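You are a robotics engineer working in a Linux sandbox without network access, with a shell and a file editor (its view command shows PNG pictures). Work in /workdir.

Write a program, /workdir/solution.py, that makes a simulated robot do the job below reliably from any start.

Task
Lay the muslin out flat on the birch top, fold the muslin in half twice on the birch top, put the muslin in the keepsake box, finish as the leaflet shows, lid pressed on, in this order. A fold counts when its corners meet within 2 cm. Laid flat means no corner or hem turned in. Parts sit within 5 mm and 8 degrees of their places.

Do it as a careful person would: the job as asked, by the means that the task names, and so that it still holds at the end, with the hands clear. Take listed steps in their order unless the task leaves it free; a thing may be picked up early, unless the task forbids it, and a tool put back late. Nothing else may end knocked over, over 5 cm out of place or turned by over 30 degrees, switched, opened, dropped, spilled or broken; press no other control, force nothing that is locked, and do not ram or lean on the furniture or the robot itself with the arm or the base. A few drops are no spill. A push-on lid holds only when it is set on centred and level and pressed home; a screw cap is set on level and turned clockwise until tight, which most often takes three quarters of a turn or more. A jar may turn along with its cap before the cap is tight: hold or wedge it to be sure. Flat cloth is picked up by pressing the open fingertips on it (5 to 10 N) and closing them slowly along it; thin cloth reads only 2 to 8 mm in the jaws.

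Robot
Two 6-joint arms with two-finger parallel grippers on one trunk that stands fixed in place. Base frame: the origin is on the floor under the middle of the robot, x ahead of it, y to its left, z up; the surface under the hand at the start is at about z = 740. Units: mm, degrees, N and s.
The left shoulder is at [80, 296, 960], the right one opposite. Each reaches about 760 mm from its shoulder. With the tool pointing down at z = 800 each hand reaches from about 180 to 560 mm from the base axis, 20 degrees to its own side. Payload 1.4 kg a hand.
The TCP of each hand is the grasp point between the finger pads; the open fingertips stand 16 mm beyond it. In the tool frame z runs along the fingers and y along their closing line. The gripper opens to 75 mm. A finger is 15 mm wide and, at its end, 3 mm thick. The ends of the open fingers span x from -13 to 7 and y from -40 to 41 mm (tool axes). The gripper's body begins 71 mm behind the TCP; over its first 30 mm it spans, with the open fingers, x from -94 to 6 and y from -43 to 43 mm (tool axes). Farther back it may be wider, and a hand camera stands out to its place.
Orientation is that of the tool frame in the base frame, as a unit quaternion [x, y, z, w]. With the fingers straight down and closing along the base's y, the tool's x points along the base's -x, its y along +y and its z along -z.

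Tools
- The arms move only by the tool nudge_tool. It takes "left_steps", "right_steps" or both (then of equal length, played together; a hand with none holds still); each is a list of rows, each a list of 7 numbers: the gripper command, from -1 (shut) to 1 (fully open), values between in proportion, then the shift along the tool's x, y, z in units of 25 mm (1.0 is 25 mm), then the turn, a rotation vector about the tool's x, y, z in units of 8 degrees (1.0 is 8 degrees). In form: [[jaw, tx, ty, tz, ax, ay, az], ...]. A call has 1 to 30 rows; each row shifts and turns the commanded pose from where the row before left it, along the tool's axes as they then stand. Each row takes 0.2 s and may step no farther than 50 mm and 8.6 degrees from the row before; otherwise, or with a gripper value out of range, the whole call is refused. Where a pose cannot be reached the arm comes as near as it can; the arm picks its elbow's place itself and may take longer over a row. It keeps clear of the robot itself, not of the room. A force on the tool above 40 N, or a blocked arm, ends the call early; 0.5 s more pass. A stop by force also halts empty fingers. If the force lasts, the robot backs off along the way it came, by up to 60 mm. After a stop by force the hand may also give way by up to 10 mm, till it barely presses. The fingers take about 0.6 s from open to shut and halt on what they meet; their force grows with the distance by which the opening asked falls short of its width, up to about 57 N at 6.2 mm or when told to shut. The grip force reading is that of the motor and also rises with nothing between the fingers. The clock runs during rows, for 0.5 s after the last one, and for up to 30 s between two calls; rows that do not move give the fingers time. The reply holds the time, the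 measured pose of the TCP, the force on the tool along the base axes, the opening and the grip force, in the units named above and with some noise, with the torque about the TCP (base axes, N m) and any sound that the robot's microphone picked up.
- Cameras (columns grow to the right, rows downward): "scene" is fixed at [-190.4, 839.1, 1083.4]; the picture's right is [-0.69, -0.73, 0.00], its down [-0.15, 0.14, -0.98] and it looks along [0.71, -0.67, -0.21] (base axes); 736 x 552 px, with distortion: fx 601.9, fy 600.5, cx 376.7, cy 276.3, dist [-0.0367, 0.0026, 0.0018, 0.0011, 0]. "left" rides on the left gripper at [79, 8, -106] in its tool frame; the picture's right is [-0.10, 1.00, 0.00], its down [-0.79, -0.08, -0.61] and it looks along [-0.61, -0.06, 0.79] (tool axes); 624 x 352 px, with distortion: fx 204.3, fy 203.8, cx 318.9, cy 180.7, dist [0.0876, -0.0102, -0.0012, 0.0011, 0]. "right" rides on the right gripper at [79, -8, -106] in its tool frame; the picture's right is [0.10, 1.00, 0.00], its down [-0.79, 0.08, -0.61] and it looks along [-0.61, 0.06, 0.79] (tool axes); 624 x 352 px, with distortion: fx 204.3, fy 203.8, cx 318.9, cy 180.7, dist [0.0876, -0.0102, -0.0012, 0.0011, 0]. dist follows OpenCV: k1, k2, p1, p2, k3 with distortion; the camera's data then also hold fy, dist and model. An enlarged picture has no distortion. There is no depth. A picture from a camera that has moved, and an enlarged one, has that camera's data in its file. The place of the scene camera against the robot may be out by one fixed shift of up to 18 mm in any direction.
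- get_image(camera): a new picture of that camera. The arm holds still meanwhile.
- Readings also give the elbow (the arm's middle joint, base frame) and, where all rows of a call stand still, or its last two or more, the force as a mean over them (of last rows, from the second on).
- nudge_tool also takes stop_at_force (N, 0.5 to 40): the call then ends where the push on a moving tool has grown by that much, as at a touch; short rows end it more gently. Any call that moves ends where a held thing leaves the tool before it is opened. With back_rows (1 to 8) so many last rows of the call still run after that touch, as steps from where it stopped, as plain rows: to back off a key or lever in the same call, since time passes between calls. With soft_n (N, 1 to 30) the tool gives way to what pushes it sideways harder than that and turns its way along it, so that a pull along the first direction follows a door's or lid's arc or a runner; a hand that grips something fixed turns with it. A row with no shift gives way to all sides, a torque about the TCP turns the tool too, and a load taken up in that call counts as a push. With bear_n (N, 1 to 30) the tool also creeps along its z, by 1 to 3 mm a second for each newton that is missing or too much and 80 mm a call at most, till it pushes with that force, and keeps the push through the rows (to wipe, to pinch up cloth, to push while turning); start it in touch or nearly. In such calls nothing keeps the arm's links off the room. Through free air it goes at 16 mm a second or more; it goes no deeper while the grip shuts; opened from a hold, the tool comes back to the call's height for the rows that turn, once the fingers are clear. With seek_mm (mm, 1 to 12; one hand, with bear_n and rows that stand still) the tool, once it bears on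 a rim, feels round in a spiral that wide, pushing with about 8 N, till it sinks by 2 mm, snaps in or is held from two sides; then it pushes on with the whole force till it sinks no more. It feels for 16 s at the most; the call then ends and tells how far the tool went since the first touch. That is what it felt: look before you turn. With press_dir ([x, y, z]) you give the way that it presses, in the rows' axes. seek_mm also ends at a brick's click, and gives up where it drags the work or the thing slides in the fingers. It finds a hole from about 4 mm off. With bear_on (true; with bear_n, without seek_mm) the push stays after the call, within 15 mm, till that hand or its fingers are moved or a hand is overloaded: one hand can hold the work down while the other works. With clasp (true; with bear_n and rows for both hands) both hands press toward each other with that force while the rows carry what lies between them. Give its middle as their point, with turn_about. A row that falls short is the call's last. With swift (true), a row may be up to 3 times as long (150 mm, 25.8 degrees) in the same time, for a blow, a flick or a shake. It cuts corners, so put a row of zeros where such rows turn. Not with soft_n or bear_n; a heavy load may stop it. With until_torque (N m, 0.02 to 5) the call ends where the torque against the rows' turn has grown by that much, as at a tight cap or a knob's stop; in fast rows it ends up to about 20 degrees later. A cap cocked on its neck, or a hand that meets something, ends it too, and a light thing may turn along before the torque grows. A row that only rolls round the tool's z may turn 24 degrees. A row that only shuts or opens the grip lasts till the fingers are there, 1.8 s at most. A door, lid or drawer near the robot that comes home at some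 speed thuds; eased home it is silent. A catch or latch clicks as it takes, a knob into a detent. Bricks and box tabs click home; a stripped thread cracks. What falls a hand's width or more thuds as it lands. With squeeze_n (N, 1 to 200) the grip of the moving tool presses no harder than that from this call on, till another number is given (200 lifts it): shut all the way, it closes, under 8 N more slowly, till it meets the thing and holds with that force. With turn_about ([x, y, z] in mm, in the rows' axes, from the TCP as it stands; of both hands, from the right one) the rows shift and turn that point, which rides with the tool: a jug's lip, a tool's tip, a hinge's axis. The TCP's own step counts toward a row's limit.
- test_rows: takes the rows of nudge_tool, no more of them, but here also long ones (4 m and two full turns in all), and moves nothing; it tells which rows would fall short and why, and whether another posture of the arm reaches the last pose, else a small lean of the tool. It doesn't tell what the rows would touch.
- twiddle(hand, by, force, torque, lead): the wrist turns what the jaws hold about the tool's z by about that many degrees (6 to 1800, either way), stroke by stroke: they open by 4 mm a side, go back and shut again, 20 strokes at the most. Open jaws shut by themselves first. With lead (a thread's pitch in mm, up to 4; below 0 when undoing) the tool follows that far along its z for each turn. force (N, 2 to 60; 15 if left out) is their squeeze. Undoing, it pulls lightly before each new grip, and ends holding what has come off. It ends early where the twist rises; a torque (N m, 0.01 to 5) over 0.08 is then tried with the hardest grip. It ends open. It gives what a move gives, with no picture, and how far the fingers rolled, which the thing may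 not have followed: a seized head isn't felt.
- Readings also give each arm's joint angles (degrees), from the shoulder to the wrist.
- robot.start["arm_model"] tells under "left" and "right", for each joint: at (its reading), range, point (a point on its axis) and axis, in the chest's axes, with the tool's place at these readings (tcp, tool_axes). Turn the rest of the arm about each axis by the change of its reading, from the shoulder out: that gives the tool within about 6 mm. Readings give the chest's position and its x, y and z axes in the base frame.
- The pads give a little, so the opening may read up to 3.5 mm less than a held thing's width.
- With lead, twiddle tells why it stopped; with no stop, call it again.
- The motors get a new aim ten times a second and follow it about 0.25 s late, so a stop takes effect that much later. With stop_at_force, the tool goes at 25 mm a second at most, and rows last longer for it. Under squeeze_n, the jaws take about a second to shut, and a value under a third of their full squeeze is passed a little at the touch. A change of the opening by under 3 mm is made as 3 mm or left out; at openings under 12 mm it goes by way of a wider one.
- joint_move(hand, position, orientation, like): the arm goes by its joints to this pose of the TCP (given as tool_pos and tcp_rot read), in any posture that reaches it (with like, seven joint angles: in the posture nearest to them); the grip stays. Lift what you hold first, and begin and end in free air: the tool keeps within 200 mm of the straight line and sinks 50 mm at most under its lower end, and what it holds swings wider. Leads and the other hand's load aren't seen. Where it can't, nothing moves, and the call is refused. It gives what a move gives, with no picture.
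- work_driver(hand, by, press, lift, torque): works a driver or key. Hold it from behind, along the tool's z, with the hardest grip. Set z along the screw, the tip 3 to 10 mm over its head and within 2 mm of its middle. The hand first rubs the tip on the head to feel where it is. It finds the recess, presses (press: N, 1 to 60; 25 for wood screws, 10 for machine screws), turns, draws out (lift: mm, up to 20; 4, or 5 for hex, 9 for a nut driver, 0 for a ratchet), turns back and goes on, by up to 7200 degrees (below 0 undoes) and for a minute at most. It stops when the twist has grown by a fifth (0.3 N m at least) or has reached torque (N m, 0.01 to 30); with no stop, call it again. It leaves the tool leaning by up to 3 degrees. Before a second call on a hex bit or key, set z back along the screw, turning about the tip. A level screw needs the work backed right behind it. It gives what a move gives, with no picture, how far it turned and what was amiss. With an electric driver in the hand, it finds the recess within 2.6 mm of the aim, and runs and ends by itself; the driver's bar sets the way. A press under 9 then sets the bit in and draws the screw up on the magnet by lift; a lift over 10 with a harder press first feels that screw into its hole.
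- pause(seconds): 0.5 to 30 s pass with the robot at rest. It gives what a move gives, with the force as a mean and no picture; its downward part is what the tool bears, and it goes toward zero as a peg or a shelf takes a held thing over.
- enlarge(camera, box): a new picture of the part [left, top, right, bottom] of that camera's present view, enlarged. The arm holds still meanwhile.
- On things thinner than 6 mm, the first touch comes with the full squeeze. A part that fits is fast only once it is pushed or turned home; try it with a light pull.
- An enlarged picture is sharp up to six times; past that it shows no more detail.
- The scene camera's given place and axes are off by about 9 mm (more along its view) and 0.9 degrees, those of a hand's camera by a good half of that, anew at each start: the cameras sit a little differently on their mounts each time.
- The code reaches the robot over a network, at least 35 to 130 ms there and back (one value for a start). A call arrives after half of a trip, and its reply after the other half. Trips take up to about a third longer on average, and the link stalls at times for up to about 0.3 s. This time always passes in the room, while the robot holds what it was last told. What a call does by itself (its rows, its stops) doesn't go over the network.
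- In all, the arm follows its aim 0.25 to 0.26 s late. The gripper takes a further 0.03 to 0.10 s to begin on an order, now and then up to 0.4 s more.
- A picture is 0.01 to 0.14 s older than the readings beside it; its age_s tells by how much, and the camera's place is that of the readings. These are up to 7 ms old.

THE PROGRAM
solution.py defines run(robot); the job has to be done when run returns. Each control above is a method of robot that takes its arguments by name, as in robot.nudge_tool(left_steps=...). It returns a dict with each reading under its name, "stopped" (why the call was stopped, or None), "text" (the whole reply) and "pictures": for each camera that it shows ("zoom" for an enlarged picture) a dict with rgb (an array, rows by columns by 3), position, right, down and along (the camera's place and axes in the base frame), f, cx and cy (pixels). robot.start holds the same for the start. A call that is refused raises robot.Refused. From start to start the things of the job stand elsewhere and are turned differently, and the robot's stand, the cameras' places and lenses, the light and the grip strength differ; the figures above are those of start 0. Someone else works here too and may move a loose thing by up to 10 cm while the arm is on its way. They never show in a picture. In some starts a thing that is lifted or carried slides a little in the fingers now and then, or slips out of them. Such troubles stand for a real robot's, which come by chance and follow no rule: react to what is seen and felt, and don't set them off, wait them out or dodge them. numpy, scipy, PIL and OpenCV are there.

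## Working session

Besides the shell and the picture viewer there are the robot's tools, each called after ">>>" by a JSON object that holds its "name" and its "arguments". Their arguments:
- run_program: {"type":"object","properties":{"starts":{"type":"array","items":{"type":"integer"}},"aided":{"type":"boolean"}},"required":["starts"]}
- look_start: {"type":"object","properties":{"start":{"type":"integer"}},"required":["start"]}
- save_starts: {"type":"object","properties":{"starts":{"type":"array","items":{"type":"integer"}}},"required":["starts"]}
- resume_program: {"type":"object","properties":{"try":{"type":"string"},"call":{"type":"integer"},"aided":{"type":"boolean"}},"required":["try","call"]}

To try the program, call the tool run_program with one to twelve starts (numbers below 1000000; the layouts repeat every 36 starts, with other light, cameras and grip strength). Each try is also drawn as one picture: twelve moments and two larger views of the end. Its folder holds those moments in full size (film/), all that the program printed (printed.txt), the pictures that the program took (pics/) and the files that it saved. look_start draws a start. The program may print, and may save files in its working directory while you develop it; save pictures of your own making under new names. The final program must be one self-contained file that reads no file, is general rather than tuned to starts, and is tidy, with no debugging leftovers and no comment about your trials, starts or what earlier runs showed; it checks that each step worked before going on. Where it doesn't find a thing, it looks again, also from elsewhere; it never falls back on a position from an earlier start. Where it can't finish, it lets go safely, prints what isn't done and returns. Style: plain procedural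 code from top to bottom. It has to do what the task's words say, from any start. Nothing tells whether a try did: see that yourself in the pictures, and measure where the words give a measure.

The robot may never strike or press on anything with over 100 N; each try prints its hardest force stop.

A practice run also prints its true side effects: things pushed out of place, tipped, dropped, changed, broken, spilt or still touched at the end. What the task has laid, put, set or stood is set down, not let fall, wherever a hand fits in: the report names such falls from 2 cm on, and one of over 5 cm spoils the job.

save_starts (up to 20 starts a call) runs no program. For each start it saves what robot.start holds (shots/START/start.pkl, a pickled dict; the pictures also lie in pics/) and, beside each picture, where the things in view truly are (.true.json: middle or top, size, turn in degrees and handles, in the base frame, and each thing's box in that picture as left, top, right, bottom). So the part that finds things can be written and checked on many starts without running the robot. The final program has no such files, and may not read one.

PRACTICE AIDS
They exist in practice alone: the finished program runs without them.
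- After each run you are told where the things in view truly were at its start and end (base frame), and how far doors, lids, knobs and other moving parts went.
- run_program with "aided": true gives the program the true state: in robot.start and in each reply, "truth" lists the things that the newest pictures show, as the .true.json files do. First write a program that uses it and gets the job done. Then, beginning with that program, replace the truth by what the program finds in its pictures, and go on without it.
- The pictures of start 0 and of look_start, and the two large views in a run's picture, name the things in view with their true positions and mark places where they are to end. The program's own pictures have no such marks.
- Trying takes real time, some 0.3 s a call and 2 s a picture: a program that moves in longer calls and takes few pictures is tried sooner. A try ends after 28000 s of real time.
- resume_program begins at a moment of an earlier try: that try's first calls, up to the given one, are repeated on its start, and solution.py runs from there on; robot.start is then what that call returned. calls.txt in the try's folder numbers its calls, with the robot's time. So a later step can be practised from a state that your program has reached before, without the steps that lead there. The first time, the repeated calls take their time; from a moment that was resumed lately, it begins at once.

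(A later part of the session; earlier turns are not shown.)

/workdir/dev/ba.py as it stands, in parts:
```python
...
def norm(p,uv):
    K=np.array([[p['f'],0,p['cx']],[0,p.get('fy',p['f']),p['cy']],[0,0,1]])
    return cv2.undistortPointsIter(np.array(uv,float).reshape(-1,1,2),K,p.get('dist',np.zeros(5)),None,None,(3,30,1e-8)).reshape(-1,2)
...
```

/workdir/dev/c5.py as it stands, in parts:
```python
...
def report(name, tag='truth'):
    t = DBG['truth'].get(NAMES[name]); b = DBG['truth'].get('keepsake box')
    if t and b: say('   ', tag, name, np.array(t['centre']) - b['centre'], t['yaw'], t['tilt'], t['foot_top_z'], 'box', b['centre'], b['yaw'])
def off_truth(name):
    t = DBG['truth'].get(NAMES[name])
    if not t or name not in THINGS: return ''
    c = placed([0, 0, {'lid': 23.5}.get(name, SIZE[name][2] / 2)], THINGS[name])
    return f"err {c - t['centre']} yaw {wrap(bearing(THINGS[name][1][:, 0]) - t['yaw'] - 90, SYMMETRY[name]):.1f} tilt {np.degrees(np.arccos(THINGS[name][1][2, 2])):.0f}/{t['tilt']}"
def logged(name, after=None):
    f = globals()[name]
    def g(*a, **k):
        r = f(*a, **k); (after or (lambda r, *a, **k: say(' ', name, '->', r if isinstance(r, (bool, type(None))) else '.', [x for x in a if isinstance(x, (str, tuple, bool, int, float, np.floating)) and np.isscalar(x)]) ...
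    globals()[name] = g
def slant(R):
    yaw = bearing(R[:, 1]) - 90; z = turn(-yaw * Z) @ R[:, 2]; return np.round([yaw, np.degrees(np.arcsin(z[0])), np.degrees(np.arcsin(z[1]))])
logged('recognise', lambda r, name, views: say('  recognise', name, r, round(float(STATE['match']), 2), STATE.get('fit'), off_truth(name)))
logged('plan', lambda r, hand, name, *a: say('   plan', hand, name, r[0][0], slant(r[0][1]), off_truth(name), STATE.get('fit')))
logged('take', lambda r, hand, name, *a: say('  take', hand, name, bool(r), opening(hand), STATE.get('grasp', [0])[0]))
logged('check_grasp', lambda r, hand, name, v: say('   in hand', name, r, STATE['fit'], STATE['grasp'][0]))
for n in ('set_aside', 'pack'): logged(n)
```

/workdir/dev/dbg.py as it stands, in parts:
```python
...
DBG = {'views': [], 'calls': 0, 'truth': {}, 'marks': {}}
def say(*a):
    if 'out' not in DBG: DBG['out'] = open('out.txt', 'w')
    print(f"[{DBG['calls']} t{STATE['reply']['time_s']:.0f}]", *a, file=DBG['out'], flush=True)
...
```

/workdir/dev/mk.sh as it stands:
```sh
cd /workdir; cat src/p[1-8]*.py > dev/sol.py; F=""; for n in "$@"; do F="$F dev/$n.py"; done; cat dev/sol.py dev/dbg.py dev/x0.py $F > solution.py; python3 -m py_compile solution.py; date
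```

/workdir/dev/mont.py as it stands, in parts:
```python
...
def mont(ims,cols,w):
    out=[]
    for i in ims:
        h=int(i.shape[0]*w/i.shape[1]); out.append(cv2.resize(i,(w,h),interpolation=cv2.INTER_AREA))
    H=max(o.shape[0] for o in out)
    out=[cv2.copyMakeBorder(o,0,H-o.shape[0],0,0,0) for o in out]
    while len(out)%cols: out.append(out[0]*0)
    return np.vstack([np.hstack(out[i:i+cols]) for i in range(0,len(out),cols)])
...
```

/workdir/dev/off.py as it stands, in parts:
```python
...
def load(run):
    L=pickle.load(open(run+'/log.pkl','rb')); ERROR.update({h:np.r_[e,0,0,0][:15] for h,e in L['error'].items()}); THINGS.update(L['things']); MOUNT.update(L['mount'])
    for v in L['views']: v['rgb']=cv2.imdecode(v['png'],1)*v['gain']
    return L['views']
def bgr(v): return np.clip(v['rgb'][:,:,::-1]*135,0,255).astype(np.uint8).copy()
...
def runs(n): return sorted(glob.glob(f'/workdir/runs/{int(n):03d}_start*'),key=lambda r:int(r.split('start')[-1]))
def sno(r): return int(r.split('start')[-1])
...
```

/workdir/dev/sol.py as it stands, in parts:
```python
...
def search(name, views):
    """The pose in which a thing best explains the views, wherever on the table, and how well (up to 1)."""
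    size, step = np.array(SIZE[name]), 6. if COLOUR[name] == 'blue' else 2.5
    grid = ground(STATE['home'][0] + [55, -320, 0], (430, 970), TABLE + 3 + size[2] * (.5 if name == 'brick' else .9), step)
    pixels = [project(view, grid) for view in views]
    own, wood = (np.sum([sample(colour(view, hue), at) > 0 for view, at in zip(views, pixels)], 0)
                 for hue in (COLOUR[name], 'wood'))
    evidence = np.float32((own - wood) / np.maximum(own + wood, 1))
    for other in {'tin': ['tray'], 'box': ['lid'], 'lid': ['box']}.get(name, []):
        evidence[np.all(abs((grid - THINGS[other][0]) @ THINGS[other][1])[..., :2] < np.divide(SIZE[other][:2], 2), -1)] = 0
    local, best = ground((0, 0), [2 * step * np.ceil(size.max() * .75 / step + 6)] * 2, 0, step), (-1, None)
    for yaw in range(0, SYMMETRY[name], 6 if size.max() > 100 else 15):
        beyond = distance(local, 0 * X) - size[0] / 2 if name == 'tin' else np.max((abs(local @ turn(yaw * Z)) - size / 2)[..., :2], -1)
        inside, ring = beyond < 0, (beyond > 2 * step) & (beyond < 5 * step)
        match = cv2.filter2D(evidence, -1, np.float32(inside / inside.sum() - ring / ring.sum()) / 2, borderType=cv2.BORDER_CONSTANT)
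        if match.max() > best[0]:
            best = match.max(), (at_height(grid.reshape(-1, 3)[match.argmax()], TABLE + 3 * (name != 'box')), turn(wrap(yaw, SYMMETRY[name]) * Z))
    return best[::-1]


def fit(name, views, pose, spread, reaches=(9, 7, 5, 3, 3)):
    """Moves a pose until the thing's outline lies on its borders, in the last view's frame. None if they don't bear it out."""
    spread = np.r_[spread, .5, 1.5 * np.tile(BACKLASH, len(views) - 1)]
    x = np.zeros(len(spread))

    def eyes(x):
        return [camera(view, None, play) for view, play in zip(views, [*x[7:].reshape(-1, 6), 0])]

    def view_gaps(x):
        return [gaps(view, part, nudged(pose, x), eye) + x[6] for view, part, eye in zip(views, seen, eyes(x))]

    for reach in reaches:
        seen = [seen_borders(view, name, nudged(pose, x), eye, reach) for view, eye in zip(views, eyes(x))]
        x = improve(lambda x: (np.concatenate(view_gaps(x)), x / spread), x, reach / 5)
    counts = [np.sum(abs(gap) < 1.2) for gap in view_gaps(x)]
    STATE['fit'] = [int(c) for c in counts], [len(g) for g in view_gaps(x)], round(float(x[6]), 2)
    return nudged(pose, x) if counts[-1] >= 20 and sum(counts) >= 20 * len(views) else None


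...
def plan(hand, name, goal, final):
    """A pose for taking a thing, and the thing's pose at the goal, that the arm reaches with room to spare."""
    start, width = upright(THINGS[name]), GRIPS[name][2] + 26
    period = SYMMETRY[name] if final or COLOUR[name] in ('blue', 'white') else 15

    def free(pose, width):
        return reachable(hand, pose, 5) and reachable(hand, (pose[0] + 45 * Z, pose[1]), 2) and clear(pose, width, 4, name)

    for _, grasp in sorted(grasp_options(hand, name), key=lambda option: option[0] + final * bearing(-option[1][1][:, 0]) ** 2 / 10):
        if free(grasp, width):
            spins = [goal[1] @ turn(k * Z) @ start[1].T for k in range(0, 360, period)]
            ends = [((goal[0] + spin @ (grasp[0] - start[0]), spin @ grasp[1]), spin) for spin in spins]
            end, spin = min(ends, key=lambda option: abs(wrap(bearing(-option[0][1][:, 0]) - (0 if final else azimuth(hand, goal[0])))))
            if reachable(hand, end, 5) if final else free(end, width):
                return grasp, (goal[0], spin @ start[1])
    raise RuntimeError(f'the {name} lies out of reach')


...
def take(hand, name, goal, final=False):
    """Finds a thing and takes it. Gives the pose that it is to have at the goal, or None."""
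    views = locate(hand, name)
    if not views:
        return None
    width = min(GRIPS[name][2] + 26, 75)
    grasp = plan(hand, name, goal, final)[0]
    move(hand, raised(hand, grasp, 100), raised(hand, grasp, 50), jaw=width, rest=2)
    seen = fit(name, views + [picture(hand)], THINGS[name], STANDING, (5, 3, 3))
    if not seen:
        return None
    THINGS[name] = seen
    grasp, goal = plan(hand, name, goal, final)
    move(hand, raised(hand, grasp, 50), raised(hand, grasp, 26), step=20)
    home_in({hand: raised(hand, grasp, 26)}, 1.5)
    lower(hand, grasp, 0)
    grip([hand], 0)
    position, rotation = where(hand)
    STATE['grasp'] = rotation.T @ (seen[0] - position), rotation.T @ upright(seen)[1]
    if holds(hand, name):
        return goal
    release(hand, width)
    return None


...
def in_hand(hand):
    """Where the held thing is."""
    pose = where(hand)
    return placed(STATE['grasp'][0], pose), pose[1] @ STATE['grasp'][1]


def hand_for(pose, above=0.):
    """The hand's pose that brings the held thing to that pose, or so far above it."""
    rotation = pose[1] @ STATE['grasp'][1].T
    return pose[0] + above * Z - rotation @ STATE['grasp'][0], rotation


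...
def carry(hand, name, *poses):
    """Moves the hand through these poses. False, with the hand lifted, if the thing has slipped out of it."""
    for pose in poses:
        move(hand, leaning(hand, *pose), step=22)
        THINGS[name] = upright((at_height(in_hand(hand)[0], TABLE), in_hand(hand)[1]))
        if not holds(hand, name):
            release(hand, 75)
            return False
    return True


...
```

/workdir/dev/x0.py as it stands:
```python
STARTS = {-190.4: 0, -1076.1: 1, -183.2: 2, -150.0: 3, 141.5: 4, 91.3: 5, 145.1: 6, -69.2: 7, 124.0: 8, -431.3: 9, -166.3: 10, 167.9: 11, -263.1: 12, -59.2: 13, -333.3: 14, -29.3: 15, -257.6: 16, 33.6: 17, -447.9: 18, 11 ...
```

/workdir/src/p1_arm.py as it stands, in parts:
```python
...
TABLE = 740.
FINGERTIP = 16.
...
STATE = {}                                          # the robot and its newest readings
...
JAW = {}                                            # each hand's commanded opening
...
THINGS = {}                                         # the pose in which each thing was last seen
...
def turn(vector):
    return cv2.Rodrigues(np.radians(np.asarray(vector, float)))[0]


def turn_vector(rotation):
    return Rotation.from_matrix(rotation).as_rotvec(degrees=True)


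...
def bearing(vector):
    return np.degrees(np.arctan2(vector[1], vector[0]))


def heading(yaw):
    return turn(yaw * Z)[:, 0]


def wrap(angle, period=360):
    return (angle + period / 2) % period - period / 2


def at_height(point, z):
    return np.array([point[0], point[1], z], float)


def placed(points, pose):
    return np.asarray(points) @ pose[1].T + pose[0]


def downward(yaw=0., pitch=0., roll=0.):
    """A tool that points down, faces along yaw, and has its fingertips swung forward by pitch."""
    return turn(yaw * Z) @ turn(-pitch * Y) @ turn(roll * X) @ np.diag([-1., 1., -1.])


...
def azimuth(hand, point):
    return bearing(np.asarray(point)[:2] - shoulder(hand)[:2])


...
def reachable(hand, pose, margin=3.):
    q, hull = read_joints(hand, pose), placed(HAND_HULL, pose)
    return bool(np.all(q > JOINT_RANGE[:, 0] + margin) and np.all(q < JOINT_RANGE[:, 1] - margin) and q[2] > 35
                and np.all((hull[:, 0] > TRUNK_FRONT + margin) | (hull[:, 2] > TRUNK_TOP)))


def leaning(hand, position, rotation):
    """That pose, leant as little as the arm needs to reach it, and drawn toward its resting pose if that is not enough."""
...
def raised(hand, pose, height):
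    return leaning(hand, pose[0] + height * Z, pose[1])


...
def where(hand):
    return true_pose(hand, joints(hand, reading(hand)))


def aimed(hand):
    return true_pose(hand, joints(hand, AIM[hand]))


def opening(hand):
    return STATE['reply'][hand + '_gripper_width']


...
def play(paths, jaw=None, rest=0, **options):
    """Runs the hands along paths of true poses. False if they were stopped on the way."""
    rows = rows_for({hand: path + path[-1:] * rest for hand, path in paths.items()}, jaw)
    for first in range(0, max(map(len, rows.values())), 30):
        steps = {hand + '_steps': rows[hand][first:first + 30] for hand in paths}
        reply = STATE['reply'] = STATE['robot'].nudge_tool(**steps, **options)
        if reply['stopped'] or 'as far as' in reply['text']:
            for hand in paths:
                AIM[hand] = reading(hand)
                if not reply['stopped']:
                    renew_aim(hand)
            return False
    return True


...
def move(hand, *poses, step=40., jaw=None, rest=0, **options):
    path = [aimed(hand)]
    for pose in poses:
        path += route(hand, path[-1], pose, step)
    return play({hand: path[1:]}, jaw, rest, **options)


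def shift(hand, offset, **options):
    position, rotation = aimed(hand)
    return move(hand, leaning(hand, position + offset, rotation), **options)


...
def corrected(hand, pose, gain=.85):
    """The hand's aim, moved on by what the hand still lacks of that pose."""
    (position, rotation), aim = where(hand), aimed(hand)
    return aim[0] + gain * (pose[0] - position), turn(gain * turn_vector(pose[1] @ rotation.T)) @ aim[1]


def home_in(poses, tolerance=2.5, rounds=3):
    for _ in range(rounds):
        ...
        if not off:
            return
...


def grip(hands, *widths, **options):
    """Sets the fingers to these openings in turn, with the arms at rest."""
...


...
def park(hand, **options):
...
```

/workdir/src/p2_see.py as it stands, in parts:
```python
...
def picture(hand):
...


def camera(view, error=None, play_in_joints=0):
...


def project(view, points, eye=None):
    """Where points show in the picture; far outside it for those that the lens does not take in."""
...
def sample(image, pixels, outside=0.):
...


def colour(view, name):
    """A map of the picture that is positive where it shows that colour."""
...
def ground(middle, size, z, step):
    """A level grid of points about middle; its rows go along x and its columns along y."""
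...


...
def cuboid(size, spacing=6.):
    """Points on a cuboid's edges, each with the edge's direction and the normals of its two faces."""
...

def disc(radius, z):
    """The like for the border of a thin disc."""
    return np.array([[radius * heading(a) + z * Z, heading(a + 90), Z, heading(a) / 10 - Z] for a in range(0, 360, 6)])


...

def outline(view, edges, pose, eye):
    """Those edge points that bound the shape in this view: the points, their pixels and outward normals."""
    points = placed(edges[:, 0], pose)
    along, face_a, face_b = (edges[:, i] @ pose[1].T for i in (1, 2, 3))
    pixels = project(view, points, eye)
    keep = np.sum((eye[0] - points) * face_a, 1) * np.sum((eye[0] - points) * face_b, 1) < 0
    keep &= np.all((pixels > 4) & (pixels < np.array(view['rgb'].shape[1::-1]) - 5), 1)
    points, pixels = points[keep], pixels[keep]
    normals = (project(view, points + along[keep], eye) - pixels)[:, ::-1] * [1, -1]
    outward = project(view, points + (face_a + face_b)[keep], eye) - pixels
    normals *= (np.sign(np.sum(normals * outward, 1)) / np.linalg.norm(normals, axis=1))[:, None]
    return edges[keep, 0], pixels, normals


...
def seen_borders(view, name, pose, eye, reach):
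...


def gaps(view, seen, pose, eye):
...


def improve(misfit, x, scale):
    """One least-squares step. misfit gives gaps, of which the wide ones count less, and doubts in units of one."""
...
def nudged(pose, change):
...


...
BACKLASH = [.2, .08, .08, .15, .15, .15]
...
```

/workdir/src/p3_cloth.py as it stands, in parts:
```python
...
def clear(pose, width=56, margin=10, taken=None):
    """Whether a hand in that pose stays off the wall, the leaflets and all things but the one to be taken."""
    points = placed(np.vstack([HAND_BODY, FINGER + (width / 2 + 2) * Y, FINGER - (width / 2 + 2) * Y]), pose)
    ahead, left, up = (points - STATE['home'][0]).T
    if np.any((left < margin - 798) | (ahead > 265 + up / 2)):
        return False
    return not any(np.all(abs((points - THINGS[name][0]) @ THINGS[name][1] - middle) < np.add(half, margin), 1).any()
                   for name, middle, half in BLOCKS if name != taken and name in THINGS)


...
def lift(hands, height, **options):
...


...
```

```bash
cd /workdir; python3 - <<'E'
p=open('src/p2_see.py').read()
a=p.index("def disc("); b=p.index("def outline(")
p=p[:a]+'''def top_edges(edges):
    """Those edges of an upright shape that run round its top, made to count from every side."""
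    top = edges[edges[:, 3, 2] + edges[:, 2, 2] > .5]
    return np.stack([top[:, 0], top[:, 1], 0 * top[:, 1] + Z, (top[:, 2] + top[:, 3] - Z) / 10 - Z], 1)


SIZE = {'box': (208, 208, 70), 'lid': (216, 216, 20), 'tray': (56, 199, 20), 'tin': (41, 41, 25), 'brick': (45, 25, 24)}
SYMMETRY = {'box': 90, 'lid': 90, 'tray': 180, 'tin': 15, 'brick': 180}
COLOUR = {'box': 'blue', 'lid': 'blue', 'tray': 'white', 'tin': 'grey', 'brick': 'red'}
EDGES = {'box': cuboid(SIZE['box']), 'lid': cuboid(SIZE['lid']), 'brick': cuboid(SIZE['brick'], 2.),
         'tray': top_edges(cuboid(SIZE['tray'], 3.)),
         'tin': top_edges(np.array([[20.5 * heading(a) + 25 * Z, heading(a + 90), heading(a), Z] for a in range(0, 360, 6)]))}
CONTRASTS = {                                       # other colours, and a mix of channels that falls toward them
    'blue': [(('wood', 'white'), (-1, 0, 1))],
    'white': [(('wood', 'white'), (0, 0, 1)), (('blue', 'green'), (1, 0, 0))],
    'grey': [(('wood',), (-1, 0, 1)), (('white', 'blue', 'green'), (1, 0, 0))],
    'red': [(('wood', 'white', 'blue', 'green'), (1, -1, 0))]}


'''+p[b:]
open('src/p2_see.py','w').write(p)
E
cat > src/p4_parts.py <<'E'


# ---------------------------------------------------------------- finding the parts

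STANDING = (10, 10, 2, 4, 4, 10)                    # how far a pose may be off: shifts and turns
FALLEN = (15, 15, 12, 15, 15, 15)
LEVEL = (15, 15, .7, .1, .1, 10)
IN_HAND = (4, 4, 3, 5, 5, 5)
PACKED = []


def over(name, points, margin=0.):
    """Which points lie within a thing's outline, seen from above."""
    return np.all(abs((points - THINGS[name][0]) @ THINGS[name][1])[..., :2] < np.divide(SIZE[name][:2], 2) + margin, -1)


def resting_heights(name, points):
    """About how high a thing would stand at these points."""
    if name == 'box':
        return np.full(points.shape[:-1], TABLE)
    in_box = {'lid': 62, 'tray': 38}.get(name) or np.where(over('tray', points), 44, 14)
    return TABLE + np.where(over('box', points), in_box, 3)


def roundness(view, pixels, radius):
    """How well the picture's edges run round each point of a grid, at that many cells from it."""
    slopes = [np.gradient(cv2.GaussianBlur(np.log(sample(view['rgb'][..., i], pixels) + .1), (0, 0), .6)) for i in (0, 2)]
    field = sum((a + 1j * b) ** 2 for a, b in slopes) / (sum(a * a + b * b for a, b in slopes) + .002)
    local = ground((0, 0), (24, 24), 0, 1)[..., :2] @ [1, 1j]
    ring = (abs(abs(local) - radius) < .8) * np.exp(2j * np.angle(local))
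    return sum(cv2.filter2D(part(field), -1, part(ring) / abs(ring).sum()) for part in (np.real, np.imag))


def search(name, views):
    """The pose in which a thing best explains the views, wherever on the table, and how well (up to 1)."""
    size, step, own = np.array(SIZE[name]), 6. if COLOUR[name] == 'blue' else 2.5, COLOUR[name]
    grid = ground(STATE['home'][0] + [55, -320, 0], (430, 970), TABLE, step)
    grid[..., 2] = resting_heights(name, grid)
    pixels = [project(view, grid + size[2] * (.5 if name == 'brick' else .95) * Z) for view in views]
    others = {'blue': ['wood'], 'red': ['wood', 'white', 'blue', 'green']}.get(own, ['wood', 'blue', 'green', 'red'])
    votes = np.array([np.where(sample(colour(view, own), at) > 0, 1, -1 * np.any(
        [sample(colour(view, hue), at) > 0 for hue in others], 0)) for view, at in zip(views, pixels)])
    evidence = np.float32(votes.sum(0) / np.maximum(abs(votes).sum(0), 1))
    if name == 'box' or name == 'lid' and not over('box', THINGS['lid'][0], 108):
        evidence[over('lid' if name == 'box' else 'box', grid)] = 0
    local, matches = ground((0, 0), [2 * step * np.ceil(size.max() * .75 / step + 6)] * 2, 0, step), {}
    for yaw in range(0, SYMMETRY[name], 6 if size.max() > 100 else 15):
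        beyond = np.max((abs(local @ turn(yaw * Z)) - size / 2)[..., :2], -1)
        inside, ring = beyond < -2 * step * (name == 'tin'), (beyond > 2 * step) & (beyond < 5 * step)
        pattern = inside / inside.sum() if name == 'tin' else (inside / inside.sum() - ring / ring.sum()) / 2
        matches[yaw] = cv2.filter2D(evidence, -1, np.float32(pattern), borderType=cv2.BORDER_CONSTANT)
    if name == 'tin':
        rings = [cv2.dilate(roundness(view, at, size[0] / 2 / step), np.ones((3, 3))) for view, at in zip(views, pixels)]
        matches[0] = np.maximum(matches[0], 0) * np.mean(rings, 0)
    yaw = max(matches, key=lambda yaw: matches[yaw].max())
    return (grid.reshape(-1, 3)[matches[yaw].argmax()], turn(wrap(yaw, SYMMETRY[name]) * Z)), matches[yaw].max()


def fit(name, views, pose, spread, reaches=(9, 7, 5, 3, 3)):
    """Moves a pose until the thing's outline lies on its borders, in the last view's frame. None if they don't bear it out."""
    spread = np.r_[spread, .4, 1.5 * np.tile(BACKLASH, len(views) - 1)]
    x = np.zeros(len(spread))

    def eyes(x):
        return [camera(view, None, play) for view, play in zip(views, [*x[7:].reshape(-1, 6), 0])]

    def view_gaps(x):
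        return [gaps(view, part, nudged(pose, x), eye) + x[6] for view, part, eye in zip(views, seen, eyes(x))]

    for reach in reaches:
        seen = [seen_borders(view, name, nudged(pose, x), eye, reach) for view, eye in zip(views, eyes(x))]
        x = improve(lambda x: (np.concatenate(view_gaps(x)), x / spread), x, reach / 5)
    counts = [np.sum(abs(gap) < 1.2) for gap in view_gaps(x)]
    STATE['fit'] = [int(c) for c in counts], [len(g) for g in view_gaps(x)], round(float(x[6]), 2)
    return nudged(pose, x) if counts[-1] >= 18 and sum(counts) >= 20 * len(views) else None


def look(hand, target, yaw, back=135):
    """A picture, taken facing about along yaw, that shows the target just short of the fingertips."""
    tries = [(splay, pitch, roll) for splay in range(-45, 46, 15) for pitch in range(-32, 50, 8) for roll in (0, 12, 24)]
    for splay, pitch, roll in sorted(tries, key=lambda option: np.dot(np.square(option), (1, 1, 2))):
        rotation = downward(yaw + splay, pitch, -roll)
        pose = target - rotation @ [25 - back / 3, 0, back], rotation
        if reachable(hand, pose, 5) and clear(pose, 75, 20):
            move(hand, pose, jaw=75, rest=2)
            break
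    return picture(hand)


def doubt(name, pose):
    return LEVEL if name == 'box' else FALLEN if over('box', pose[0], SIZE[name][1] / 2) else STANDING


def recognise(name, views):
    pose, match = search(name, views)
    STATE['match'] = match
    pose = match > .35 and fit(name, views, pose, doubt(name, pose))
    if pose:
        THINGS[name] = pose
    return bool(pose)


def locate(hand, name):
    """Looks for a thing where it was last seen and then all over the hand's side. Gives the views that show it."""
    home = STATE['home'][0]
    places = [(THINGS[name][0] + SIZE[name][2] / 2 * Z, 200 if COLOUR[name] == 'blue' else 135)] if name in THINGS else []
    places += [(home + [x, y, 0], 200) for y in {'left': (-260, 0), 'right': (-620, -340)}[hand] for x in (180, 30)]
    for target, back in places:
        views = [look(hand, target, azimuth(hand, target) / 2 + splay, back) for splay in (-20, 20)]
        if recognise(name, views):
            return views
    return None


# ---------------------------------------------------------------- carrying the parts

GRIPS = {                                           # how high the fingers end; the thing's width at each yaw of the hand
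    'tray': (7, {0: 49.3, 180: 49.3}), 'brick': (12, {0: 25, 90: 45, 180: 25, 270: 45}),
    'tin': (12, dict.fromkeys(range(0, 360, 15), 41)), 'lid': (27, dict.fromkeys(range(0, 360, 15), 27.5))}


def upright(pose):
    return pose[0], turn(bearing(pose[1][:, 0]) * Z)


def facing(rotation):
    return bearing(rotation[:, 1]) - 90


def grasp_options(hand, name, final):
    """Ways of taking a thing, each with a cost: the hand's pose, the thing's width there, and the opening."""
    (height, widths), (position, rotation) = GRIPS[name], THINGS[name]
    for side, width in widths.items():
        yaw = bearing(rotation[:, 0]) + side
        away, crosswise = wrap(yaw - azimuth(hand, position)), width > min(widths.values())
        if abs(away) > 115 or final and crosswise:
            continue
        ends = placed(height * Z, THINGS[name]) - 8 * (name == 'tray') * heading(yaw)
        cost = 400 * crosswise + (wrap(yaw) if final else away / 2) ** 2 / 10
        for pitch in range(-40, 41, 5):
            for roll in (0, -8, 8, -16, 16, -24, 24):
                axes = downward(yaw, pitch, roll)
                for room, extra in ((26, 0), (14, 300)):
                    yield cost + extra + pitch ** 2 + 6 * roll ** 2, (ends - axes @ [0, 0, FINGERTIP], axes), width, min(width + room, 75)


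def plan(hand, name, goal, final):
    """A way of taking a thing, and the thing's pose at the goal, that the arm reaches with room to spare."""
    start = upright(THINGS[name])
    period = SYMMETRY[name] if final or COLOUR[name] in ('blue', 'white') else 15

    def free(pose, jaw):
        return reachable(hand, pose, 5) and reachable(hand, (pose[0] + 45 * Z, pose[1]), 2) and clear(pose, jaw, 3, name)

    for _, grasp, width, jaw in sorted(grasp_options(hand, name, final), key=lambda option: option[0]):
        if free(grasp, jaw):
            spins = [goal[1] @ turn(k * Z) @ start[1].T for k in range(0, 360, period)]
            spin = min(spins, key=lambda spin: abs(wrap(facing(spin @ grasp[1]) - (not final) * azimuth(hand, goal[0]) / 2)))
            end = goal[0] + spin @ (grasp[0] - start[0]), spin @ grasp[1]
            if reachable(hand, end, 5) if final else free(end, jaw):
                return grasp, width, jaw, (goal[0], spin @ start[1])
    raise RuntimeError(f'the {name} lies out of reach')


def lower(hand, pose, beyond=0.):
    """Lowers the hand in short steps to that pose, or beyond it, till it is held up. Gives how much too high it stays."""
    before = where(hand)[0][2], aimed(hand)[0][2]
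    while aimed(hand)[0][2] > before[1] - 13:
        z = where(hand)[0][2]
        rest = z - pose[0][2] + beyond
        step = min(rest, np.clip(rest - 30, 4, 12))
        if rest < 1.5 or not move(hand, corrected(hand, (at_height(pose[0], z - step), pose[1])), step=8):
            break
        if where(hand)[0][2] < before[0] - 2:
            before = where(hand)[0][2], aimed(hand)[0][2]
    return where(hand)[0][2] - pose[0][2]


def holds(hand):
    return JAW[hand] == 0 and abs(opening(hand) + 1 - STATE['width']) < 4.5


def note_grasp(hand, pose):
    position, rotation = where(hand)
    STATE['grasp'] = rotation.T @ (pose[0] - position), rotation.T @ pose[1]


def in_hand(hand):
    """Where the held thing is."""
    pose = where(hand)
    return placed(STATE['grasp'][0], pose), pose[1] @ STATE['grasp'][1]


def hand_for(pose, above=0.):
    """The hand's pose that brings the held thing to that pose, or so far above it."""
    rotation = pose[1] @ STATE['grasp'][1].T
    return pose[0] + above * Z - rotation @ STATE['grasp'][0], rotation


def release(hand, room):
    grip([hand], min(STATE['width'] + room, 75))
    shift(hand, at_height(0 * X, where(hand)[0][2] - aimed(hand)[0][2] + 30), step=10)
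    lift([hand], 60)


def take(hand, name, goal, final=False):
    """Finds a thing and takes it. Gives the pose that it is to have at the goal, or None."""
    views = locate(hand, name)
    if not views:
        return None
    grasp, _, jaw, _ = plan(hand, name, goal, final)
    move(hand, raised(hand, grasp, 100), raised(hand, grasp, 50), jaw=jaw, rest=2)
    seen = fit(name, views + [picture(hand)], THINGS[name], doubt(name, THINGS[name]), (5, 3, 3))
    if not seen:
        return None
    THINGS[name] = seen
    grasp, STATE['width'], jaw, goal = plan(hand, name, goal, final)
    move(hand, raised(hand, grasp, 50), raised(hand, grasp, 30), step=20, jaw=jaw)
    if lower(hand, grasp) < 5:
        grip([hand], 0)
        note_grasp(hand, upright(seen))
    if holds(hand):
        return goal
    release(hand, jaw - STATE['width'])
    return None


def carry(hand, name, *poses):
    """Moves the hand through these poses. False, with the hand lifted, if the thing has slipped out of it."""
    for pose in poses:
        move(hand, leaning(hand, *pose), step=22)
        position, rotation = upright(in_hand(hand))
        THINGS[name] = at_height(position, resting_heights(name, position)), rotation
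        if not holds(hand):
            release(hand, 20)
            return False
    return True


def set_down(hand, name, goal):
    """Carries the held thing low over the table to that pose and sets it down."""
    height = 90 if over('box', THINGS[name][0], SIZE[name][1] / 2) else 42
    up = at_height(aimed(hand)[0], hand_for(goal, height)[0][2]), aimed(hand)[1]
    if not carry(hand, name, up, hand_for(goal, height), hand_for(goal, 18)):
        return False
    lower(hand, hand_for(goal), 12)
    release(hand, 20)
    THINGS[name] = goal
    return True


def bring(name, spot):
    """Has the right hand set a thing down at that spot."""
    for _ in range(5):
        goal = take('right', name, (spot, np.eye(3)))
        if goal and set_down('right', name, goal):
            park('right')
            return
    raise RuntimeError(f'the {name} could not be moved')


# ---------------------------------------------------------------- packing

SEATS = {'tray': (69.5, 0, 36), 'tin': (69.5, 0, 39.5), 'brick': (69, 81.2, 39.5), 'lid': (0, 0, 55)}
ENTRIES = {'tray': 70, 'tin': 56, 'brick': 56, 'lid': 70}


def seat(name, like=None):
    """A part's place in the box, turned as nearly like that pose as its symmetry allows."""
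    yaw = wrap(bearing(THINGS['box'][1][:, 0]), 90)
    spin = 0 if like is None else bearing(like[1][:, 0]) - yaw
    position = placed(SEATS[name], (THINGS['box'][0], turn(yaw * Z)))
    return position, turn((yaw + spin - wrap(spin, SYMMETRY[name])) * Z)


def look_at_held(name):
    """Notes from a picture how the held part truly sits in the hand, and where the box is, if that shows."""
    view = picture('left')
    seen = fit(name, [view], in_hand('left'), IN_HAND)
    if seen:
        note_grasp('left', seen)
    say('    held', bool(seen), STATE['fit'], STATE['grasp'][0])
    THINGS['box'] = fit('box', [view], THINGS['box'], (1.5, 4, .5, .1, .1, 1)) or THINGS['box']
    say('    box', STATE['fit'], THINGS['box'][0])


def insert(name, goal):
    """Lines the held part up over its place and lowers it. True if it has come down all the way."""
    above = ENTRIES[name] + 14 - SEATS[name][2]
    for _ in range(4):
        home_in({'left': hand_for(goal, above)}, .8, 2)
        look_at_held(name)
        goal = seat(name, goal)
        say('   off', in_hand('left')[0] - goal[0], turn_vector(in_hand('left')[1] @ goal[1].T))
        if np.all(abs(in_hand('left')[0] - goal[0])[:2] < [2, .6]) or not holds('left'):
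            break
    high = holds('left') and lower('left', hand_for(goal), 10)
    say('   lowered', high, in_hand('left')[0] - goal[0]); picture('left'); report(name)
    return holds('left') and high < 4


def press_home():
    """Pushes the held lid down, harder and harder, until it snaps on."""
    for _ in range(8):
        if any(call > STATE['since'] for call in STATE['snaps']) or not shift('left', -8 * Z, step=8, rest=1):
            break
    say('   pressed', where('left')[0] - aimed('left')[0], STATE['reply']['left_wrist_force'])
    return any(call > STATE['since'] for call in STATE['snaps'])


def seated(name):
    """Whether the part is seen to sit in its place."""
    views = [look('left', seat(name)[0] + SIZE[name][2] * Z, yaw, 170 if name == 'lid' else 120) for yaw in (-25, 15)]
    THINGS['box'] = fit('box', views, THINGS['box'], LEVEL) or THINGS['box']
    goal = seat(name)
    seen = fit(name, views, goal, (3, 3, 4, 6, 6, 4), (6, 4, 3, 3))
    say('   seated?', STATE['fit'], seen and (seen[0] - goal[0], turn_vector(seen[1] @ goal[1].T))); report(name, 'PACKED')
    THINGS[name] = seen or goal
    return bool(seen) and np.linalg.norm(seen[0] - goal[0]) < 5 and np.linalg.norm(turn_vector(seen[1] @ goal[1].T)) < 7


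def pack(name):
    """Takes a part with the left hand and sets it in its place. True if it then sits there."""
    goal = take('left', name, seat(name), True)
    if not goal:
        return False
    hover, inside = hand_for(goal, 90 - SEATS[name][2]), over('box', THINGS[name][0], SIZE[name][1] / 2)
    if not carry('left', name, raised('left', aimed('left'), 25)):
        return False
    look_at_held(name)
    beside = hover[0] + (placed([0, -125 - SIZE[name][1] / 2, 0], THINGS['box']) - goal[0])[1] * Y
    if not carry('left', name, (at_height(aimed('left')[0] if inside else beside, hover[0][2]), hover[1]), hover):
        return False
    STATE['since'] = STATE['reply']['time_s']
    for _ in range(3):
        if not carry('left', name, hand_for(goal, ENTRIES[name] + 14 - SEATS[name][2])):
            return False
        if insert(name, goal):
            pressed = name != 'lid' or press_home()
            release('left', 6)
            return seated(name) and pressed
    if holds('left'):
        set_down('left', name, (STATE['middle'], goal[1]))
    return False


def put_in_place(name):
    bring(name, STATE['middle'])
    for _ in range(5):
        if not over('box', THINGS['lid'][0], 108):
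            locate('left', 'box')
        if pack(name):
            park('left')
            return
    raise RuntimeError(f'the {name} is not in its place')
E
python3 - <<'E'
p=open('/workdir/src/p3_cloth.py').read()
p=p.replace("""    ahead, left, up = (points - STATE['home'][0]).T
    if np.any((left < margin - 798) | (ahead > 265 + up / 2)):
""","""    ahead, left, up = (points - STATE['home'][0]).T
    if np.any((left < margin - 798 + 20 * (up > 170)) | (ahead > 265 + up / 2)):
""")
open('/workdir/src/p3_cloth.py','w').write(p)
p=open('/workdir/src/p1_arm.py').read()
p=p.replace("""        reply = STATE['reply'] = STATE['robot'].nudge_tool(**steps, **options)
""","""        reply = STATE['reply'] = STATE['robot'].nudge_tool(**steps, **options)
        if 'snap' in reply['text']:
            STATE['snapped'] = True
""")
open('/workdir/src/p1_arm.py','w').write(p)
p=open('/workdir/src/p4_parts.py').read()
p=p.replace("any(call > STATE['since'] for call in STATE['snaps'])","STATE['snapped']").replace("STATE['since'] = STATE['reply']['time_s']","STATE['snapped'] = False").replace("PACKED = []\n","")
p=p.replace("np.where(over('tray', points), 44, 14)","np.where('tray' in THINGS and over('tray', points), 44, 14)")
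open('/workdir/src/p4_parts.py','w').write(p)
p=open('/workdir/dev/c5.py').read()
p=p.replace("logged('check_grasp', lambda r, hand, name, v: say('   in hand', name, r, STATE['fit'], STATE['grasp'][0]))\n","").replace("('set_aside', 'pack')","('set_down', 'pack')")
p=p.replace("r[0][0], slant(r[0][1]),","r[0][0], slant(r[0][1]), r[1:3],")
open('/workdir/dev/c5.py','w').write(p)
E
bash dev/mk.sh x1 c5 e40; cd dev; cat > t47.py <<'E'
from off import *
exec(open('c5.py').read().split('def logged')[0]); DBG={}
for r in runs(int(sys.argv[1])):
    V=load(r); STATE.update(pickle.load(open(r+'/log.pkl','rb'))['state']); L=[i for i,v in enumerate(V) if v['tag'][-1]=='look' and 'locate' in v['tag']]
    for i in L[::2]:
        THINGS.clear(); THINGS.update(V[i]['things']); DBG['truth']=V[i+1]['truth']; c=V[i+1]['call']
        n=[l.split('recognise ')[1].split()[0] for l in open(r+'/out.txt') if l.startswith(f'[{c} ') and 'recognise ' in l]
        if n and n[0] in sys.argv[2]: n=n[0]; ok=recognise(n,V[i:i+2]); print(sno(r),c,n,ok,round(float(STATE['match']),2),STATE['fit'],off_truth(n))
    for v in V:
        if v['tag'][-1]=='look' and 'locate' not in v['tag'] and 'tin' in sys.argv[2]:
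            THINGS.clear(); THINGS.update(v['things']); DBG['truth']=v['truth']
            if v['truth']['tooth tin']['centre'][1]>200:
                for n in ('tin','tray'): ok=recognise(n,[v]); print('   in box',v['call'],n,ok,round(float(STATE['match']),2),STATE['fit'],off_truth(n))
                break
E
python3 t47.py 68 tray,tin
```

```text
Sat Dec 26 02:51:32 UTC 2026
0 36 tray True 0.94 ([168, 156], [168, 156], 0.34) err [-0.2 -5.9 -2.3] yaw 0.5 tilt 1/0
0 40 tin True 0.52 ([46, 46], [73, 74], 0.37) err [-22.3 189.3  -2. ] yaw -0.9 tilt 6/16
0 82 tray True 0.89 ([168, 160], [168, 161], 0.23) err [-0.1 -3.6 -1.6] yaw 0.6 tilt 1/0
0 115 tray True 0.96 ([162, 168], [162, 168], 0.09) err [-1.4  1.   1.8] yaw 0.3 tilt 2/2
0 164 tin True 0.35 ([60, 60], [60, 60], -0.28) err [-2.4 -6.7 -2.4] yaw -0.9 tilt 13/16
0 198 tin True 0.82 ([60, 70], [60, 70], -0.1) err [-1.6  0.7  3.5] yaw -5.0 tilt 1/0
0 213 tin True 0.84 ([60, 70], [60, 70], -0.13) err [-1.7  0.9  3.5] yaw -5.0 tilt 0/0
0 229 tin True 0.82 ([60, 60], [60, 60], -0.07) err [-2.4  1.2  3.7] yaw -4.0 tilt 1/0
   in box 263 tin True 0.88 ([61], [61], -0.08) err [-3.   2.7  0.4] yaw -3.0 tilt 2/0
   in box 263 tray True 0.71 ([137], [221], 0.43) err [-7.6 -2.   2. ] yaw 1.5 tilt 10/0
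8 36 tray True 0.84 ([168, 135], [168, 137], 0.35) err [-1.2 -3.9 -2.7] yaw 0.2 tilt 0/0
8 40 tin True 0.91 ([60, 60], [60, 60], 0.13) err [-2.  -5.3 -2.7] yaw -1.0 tilt 0/0
8 83 tray True 0.8 ([168, 163], [168, 165], 0.2) err [-0.5 -3.5 -1.3] yaw 0.2 tilt 0/0
8 98 tray True 0.78 ([165, 163], [166, 164], 0.21) err [-1.  -3.2 -0.8] yaw 0.1 tilt 0/0
8 132 tray True 0.97 ([161, 165], [163, 168], -0.05) err [-0.8  1.1  2.6] yaw -0.7 tilt 1/0
8 180 tin True 0.87 ([60, 60], [60, 62], 0.04) err [-2.8 -4.9 -2.3] yaw -1.0 tilt 2/0
8 211 tin True 0.84 ([60, 62], [60, 62], -0.13) err [-1.7  0.7  3.4] yaw -1.0 tilt 0/0
   in box 240 tin True 0.82 ([58], [60], -0.11) err [-1.3  3.  -1.4] yaw -1.0 tilt 1/0
   in box 240 tray True 0.8 ([152], [181], 0.5) err [-7.  -8.4  5.2] yaw 0.1 tilt 9/0
23 36 tray True 0.95 ([168, 152], [168, 153], 0.21) err [-0.9 -4.3 -2.7] yaw 0.6 tilt 0/0
23 40 tin True 0.75 ([42, 60], [54, 63], 0.18) err [-0.5 -4.6 -2.6] yaw 7.0 tilt 2/0
23 87 tray True 0.94 ([163, 158], [164, 159], 0.14) err [-0.2 -2.5 -2.1] yaw 0.6 tilt 0/0
23 118 tray True 0.97 ([163, 166], [164, 168], -0.04) err [-0.7  1.7  1.7] yaw -0.4 tilt 0/0
23 163 tin True 0.86 ([61, 65], [61, 73], -0.05) err [-0.9 -3.8 -2.2] yaw 7.0 tilt 3/0
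23 196 tin True 0.84 ([60, 61], [60, 61], -0.17) err [-1.3  1.2  3.1] yaw 5.0 tilt 0/0
23 212 tin True 0.84 ([74, 67], [74, 68], -0.26) err [-0.7  1.   3.3] yaw 7.0 tilt 1/0
23 227 tin True 0.8 ([60, 64], [60, 64], -0.22) err [-0.8  1.6  3.5] yaw 7.0 tilt 1/0
   in box 268 tin True 0.85 ([60], [60], -0.14) err [-2.1  3.  -1.9] yaw -7.0 tilt 2/0
   in box 268 tray True 0.81 ([160], [190], 0.25) err [-11.2  10.8  10.9] yaw -0.3 tilt 7/0
26 36 tray True 0.71 ([157, 148], [166, 155], 0.75) err [-6.4 -4.7 -1.4] yaw -0.8 tilt 8/9
26 40 tin True 0.42 ([32, 46], [60, 59], -0.47) err [-10.  190.4  -2.8] yaw 0.8 tilt 5/15
26 83 tray True 0.81 ([142, 148], [165, 166], 0.62) err [-3.8 -4.3 -1.6] yaw -0.5 tilt 9/9
26 115 tray True 0.95 ([158, 160], [159, 164], 0.07) err [-0.2  0.8  1.8] yaw 0.3 tilt 1/0
26 152 tin True 0.45 ([60, 60], [62, 61], -0.17) err [ 0.5 -5.6 -1.8] yaw 1.0 tilt 13/15
26 166 tin True 0.49 ([65, 66], [66, 67], -0.21) err [ 0.5 -5.3 -2.3] yaw 2.9 tilt 10/13
26 197 tin True 0.84 ([60, 68], [60, 71], -0.09) err [-1.4  0.5  3.3] yaw 5.0 tilt 0/0
   in box 228 tin True 0.92 ([59], [60], -0.11) err [-0.3  2.  -0.6] yaw 5.0 tilt 2/0
   in box 228 tray True 0.82 ([112], [182], 0.44) err [-5.9 12.8  3. ] yaw -0.3 tilt 7/0
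```

```bash
cd /workdir; python3 - <<'E'
p=open('/workdir/src/p4_parts.py').read()
a=p.index("    if name == 'box' or name == 'lid' and not"); b=p.index("    yaw = max(matches")
p=p[:a]+'''    alike = {'box': 'lid', 'lid': 'box', 'tin': 'tray'}.get(name)
    if alike and not over('box', THINGS['tray' if name == 'tin' else 'lid'][0], 108 * (name != 'tin')):
        evidence[over(alike, grid)] = 0
    local, matches = ground((0, 0), [2 * step * np.ceil(size.max() * .75 / step + 6)] * 2, 0, step), {}
    for yaw in range(0, SYMMETRY[name], 6 if size.max() > 100 else 15):
        beyond = np.max((abs(local @ turn(yaw * Z)) - size / 2)[..., :2], -1) + step * (name == 'tin')
        inside, ring = beyond < 0, (beyond > 2 * step) & (beyond < 5 * step)
        pattern = np.float32(inside / inside.sum() - ring / ring.sum()) / 2
        matches[yaw] = cv2.filter2D(evidence, -1, pattern, borderType=cv2.BORDER_CONSTANT)
    if name == 'tin':
        rings = [cv2.dilate(roundness(view, at, size[0] / 2 / step), np.ones((3, 3))) for view, at in zip(views, pixels)]
        matches[0] = np.where(over('box', grid), np.mean(rings, 0) * (evidence > 0) * .8, matches[0])
'''+p[b:]
open('/workdir/src/p4_parts.py','w').write(p)
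E
bash dev/mk.sh x1 c5 e40; cd dev; python3 t47.py 68 tin | grep -v "tray" | cut -c1-100; cat > t48.py <<'E'
from off import *
exec(open('c5.py').read().split('def logged')[0]); DBG={}
def overlay(v,n,pose,Zm=3):
    im=cv2.resize(bgr(v),None,fx=Zm,fy=Zm,interpolation=cv2.INTER_CUBIC); e=camera(v); ex=outline(v,EDGES[n],pose,e)[1]
    for p in ex: cv2.circle(im,tuple(((p+.5)*Zm).astype(int)),1,(0,255,0),-1)
    for p in seen_borders(v,n,pose,e,4)[1]: cv2.circle(im,tuple(((p+.5)*Zm).astype(int)),1,(0,0,255),-1)
    c=(ex.mean(0)*Zm).astype(int); return cv2.getRectSubPix(im,(690,300),tuple(map(float,c)))
if __name__=='__main__':
  ims=[]
  for r,cs in (('068_start0',(159,132)),('068_start8',(175,240)),('068_start26',(147,297))):
    V=load('../runs/'+r); STATE.update(pickle.load(open('../runs/'+r+'/log.pkl','rb'))['state'])
    for c in cs:
        v=min(V,key=lambda v:abs(v['call']-c)); THINGS.update(v['things']); DBG['truth']=v['truth']
        THINGS['box']=fit('box',[v],THINGS['box'],LEVEL) or THINGS['box']; g=seat('tray'); g=(g[0]+(41*Z if c==132 else 0),g[1]); s=fit('tray',[v],g,(3,3,4,6,6,4),(6,4,3,3))
        print(r,c,STATE['fit'],s[0]-g[0],turn_vector(s[1]@g[1].T)); ims.append(overlay(v,'tray',s))
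  cv2.imwrite('a.png',mont(ims,2,690))
E
python3 t48.py
```

```text
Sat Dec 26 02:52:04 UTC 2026
0 40 tin True 0.64 ([50, 60], [50, 60], -0.18) err [-0.2 -6.5 -2.4] yaw -1.1 tilt 12/16
0 164 tin True 0.67 ([60, 60], [60, 60], -0.28) err [-2.4 -6.7 -2.4] yaw -0.9 tilt 13/16
0 198 tin True 0.85 ([60, 70], [60, 70], -0.1) err [-1.6  0.7  3.5] yaw -5.0 tilt 1/0
0 213 tin True 0.86 ([60, 70], [60, 70], -0.13) err [-1.7  0.9  3.5] yaw -5.0 tilt 0/0
0 229 tin True 0.86 ([60, 60], [60, 60], -0.07) err [-2.4  1.2  3.7] yaw -4.0 tilt 1/0
   in box 263 tin True 0.7 ([61], [61], -0.08) err [-3.   2.7  0.4] yaw -3.0 tilt 2/0
8 40 tin True 0.86 ([60, 60], [60, 60], 0.13) err [-2.  -5.3 -2.7] yaw -1.0 tilt 0/0
8 180 tin True 0.88 ([60, 60], [60, 62], 0.04) err [-2.8 -4.9 -2.3] yaw -1.0 tilt 2/0
8 211 tin True 0.87 ([60, 62], [60, 62], -0.13) err [-1.7  0.7  3.4] yaw -1.0 tilt 0/0
   in box 240 tin True 0.66 ([58], [60], -0.11) err [-1.3  3.  -1.4] yaw -1.0 tilt 1/0
23 40 tin True 0.8 ([41, 60], [55, 64], 0.16) err [-0.4 -4.6 -2.7] yaw 7.0 tilt 2/0
23 163 tin True 0.88 ([61, 65], [61, 73], -0.05) err [-0.9 -3.8 -2.2] yaw 7.0 tilt 3/0
23 196 tin True 0.87 ([60, 61], [60, 61], -0.17) err [-1.3  1.2  3.1] yaw 5.0 tilt 0/0
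23 212 tin True 0.88 ([74, 67], [74, 68], -0.26) err [-0.7  1.   3.3] yaw 7.0 tilt 1/0
23 227 tin True 0.86 ([60, 64], [60, 64], -0.22) err [-0.8  1.6  3.5] yaw 7.0 tilt 1/0
   in box 268 tin True 0.68 ([60], [60], -0.14) err [-2.1  3.  -1.9] yaw -7.0 tilt 2/0
26 40 tin True 0.63 ([44, 60], [71, 66], -0.34) err [ 0.7 -4.7 -2. ] yaw 1.0 tilt 11/15
26 152 tin True 0.69 ([60, 60], [62, 61], -0.17) err [ 0.4 -5.7 -1.7] yaw 1.0 tilt 13/15
26 166 tin True 0.63 ([65, 66], [67, 67], -0.21) err [ 0.3 -5.3 -2.1] yaw 2.9 tilt 10/13
26 197 tin True 0.88 ([60, 68], [60, 71], -0.09) err [-1.4  0.5  3.3] yaw 5.0 tilt 0/0
   in box 228 tin True 0.73 ([59], [60], -0.11) err [-0.3  2.  -0.6] yaw 5.0 tilt 2/0
068_start0 159 ([209], [211], 0.04) [ 0.2  0.  -0.2] [-0.4 -0.5 -0. ]
068_start0 132 ([120], [125], 0.02) [ 0.2 -2.  -0.2] [-0.2  0.2  0.2]
068_start8 175 ([177], [183], -0.02) [ 0.2  0.9 -0.5] [0.2 0.4 0.1]
068_start8 240 ([182], [193], -0.0) [ 0.2  0.9 -0.8] [0.3 0.2 0.2]
068_start26 147 ([198], [202], 0.1) [-0.1 -0.3  0.3] [-0.1 -0.5 -0. ]
068_start26 297 ([183], [210], 0.07) [-0.2 -0.2  0.8] [ 1.  -0.8  0.5]
```

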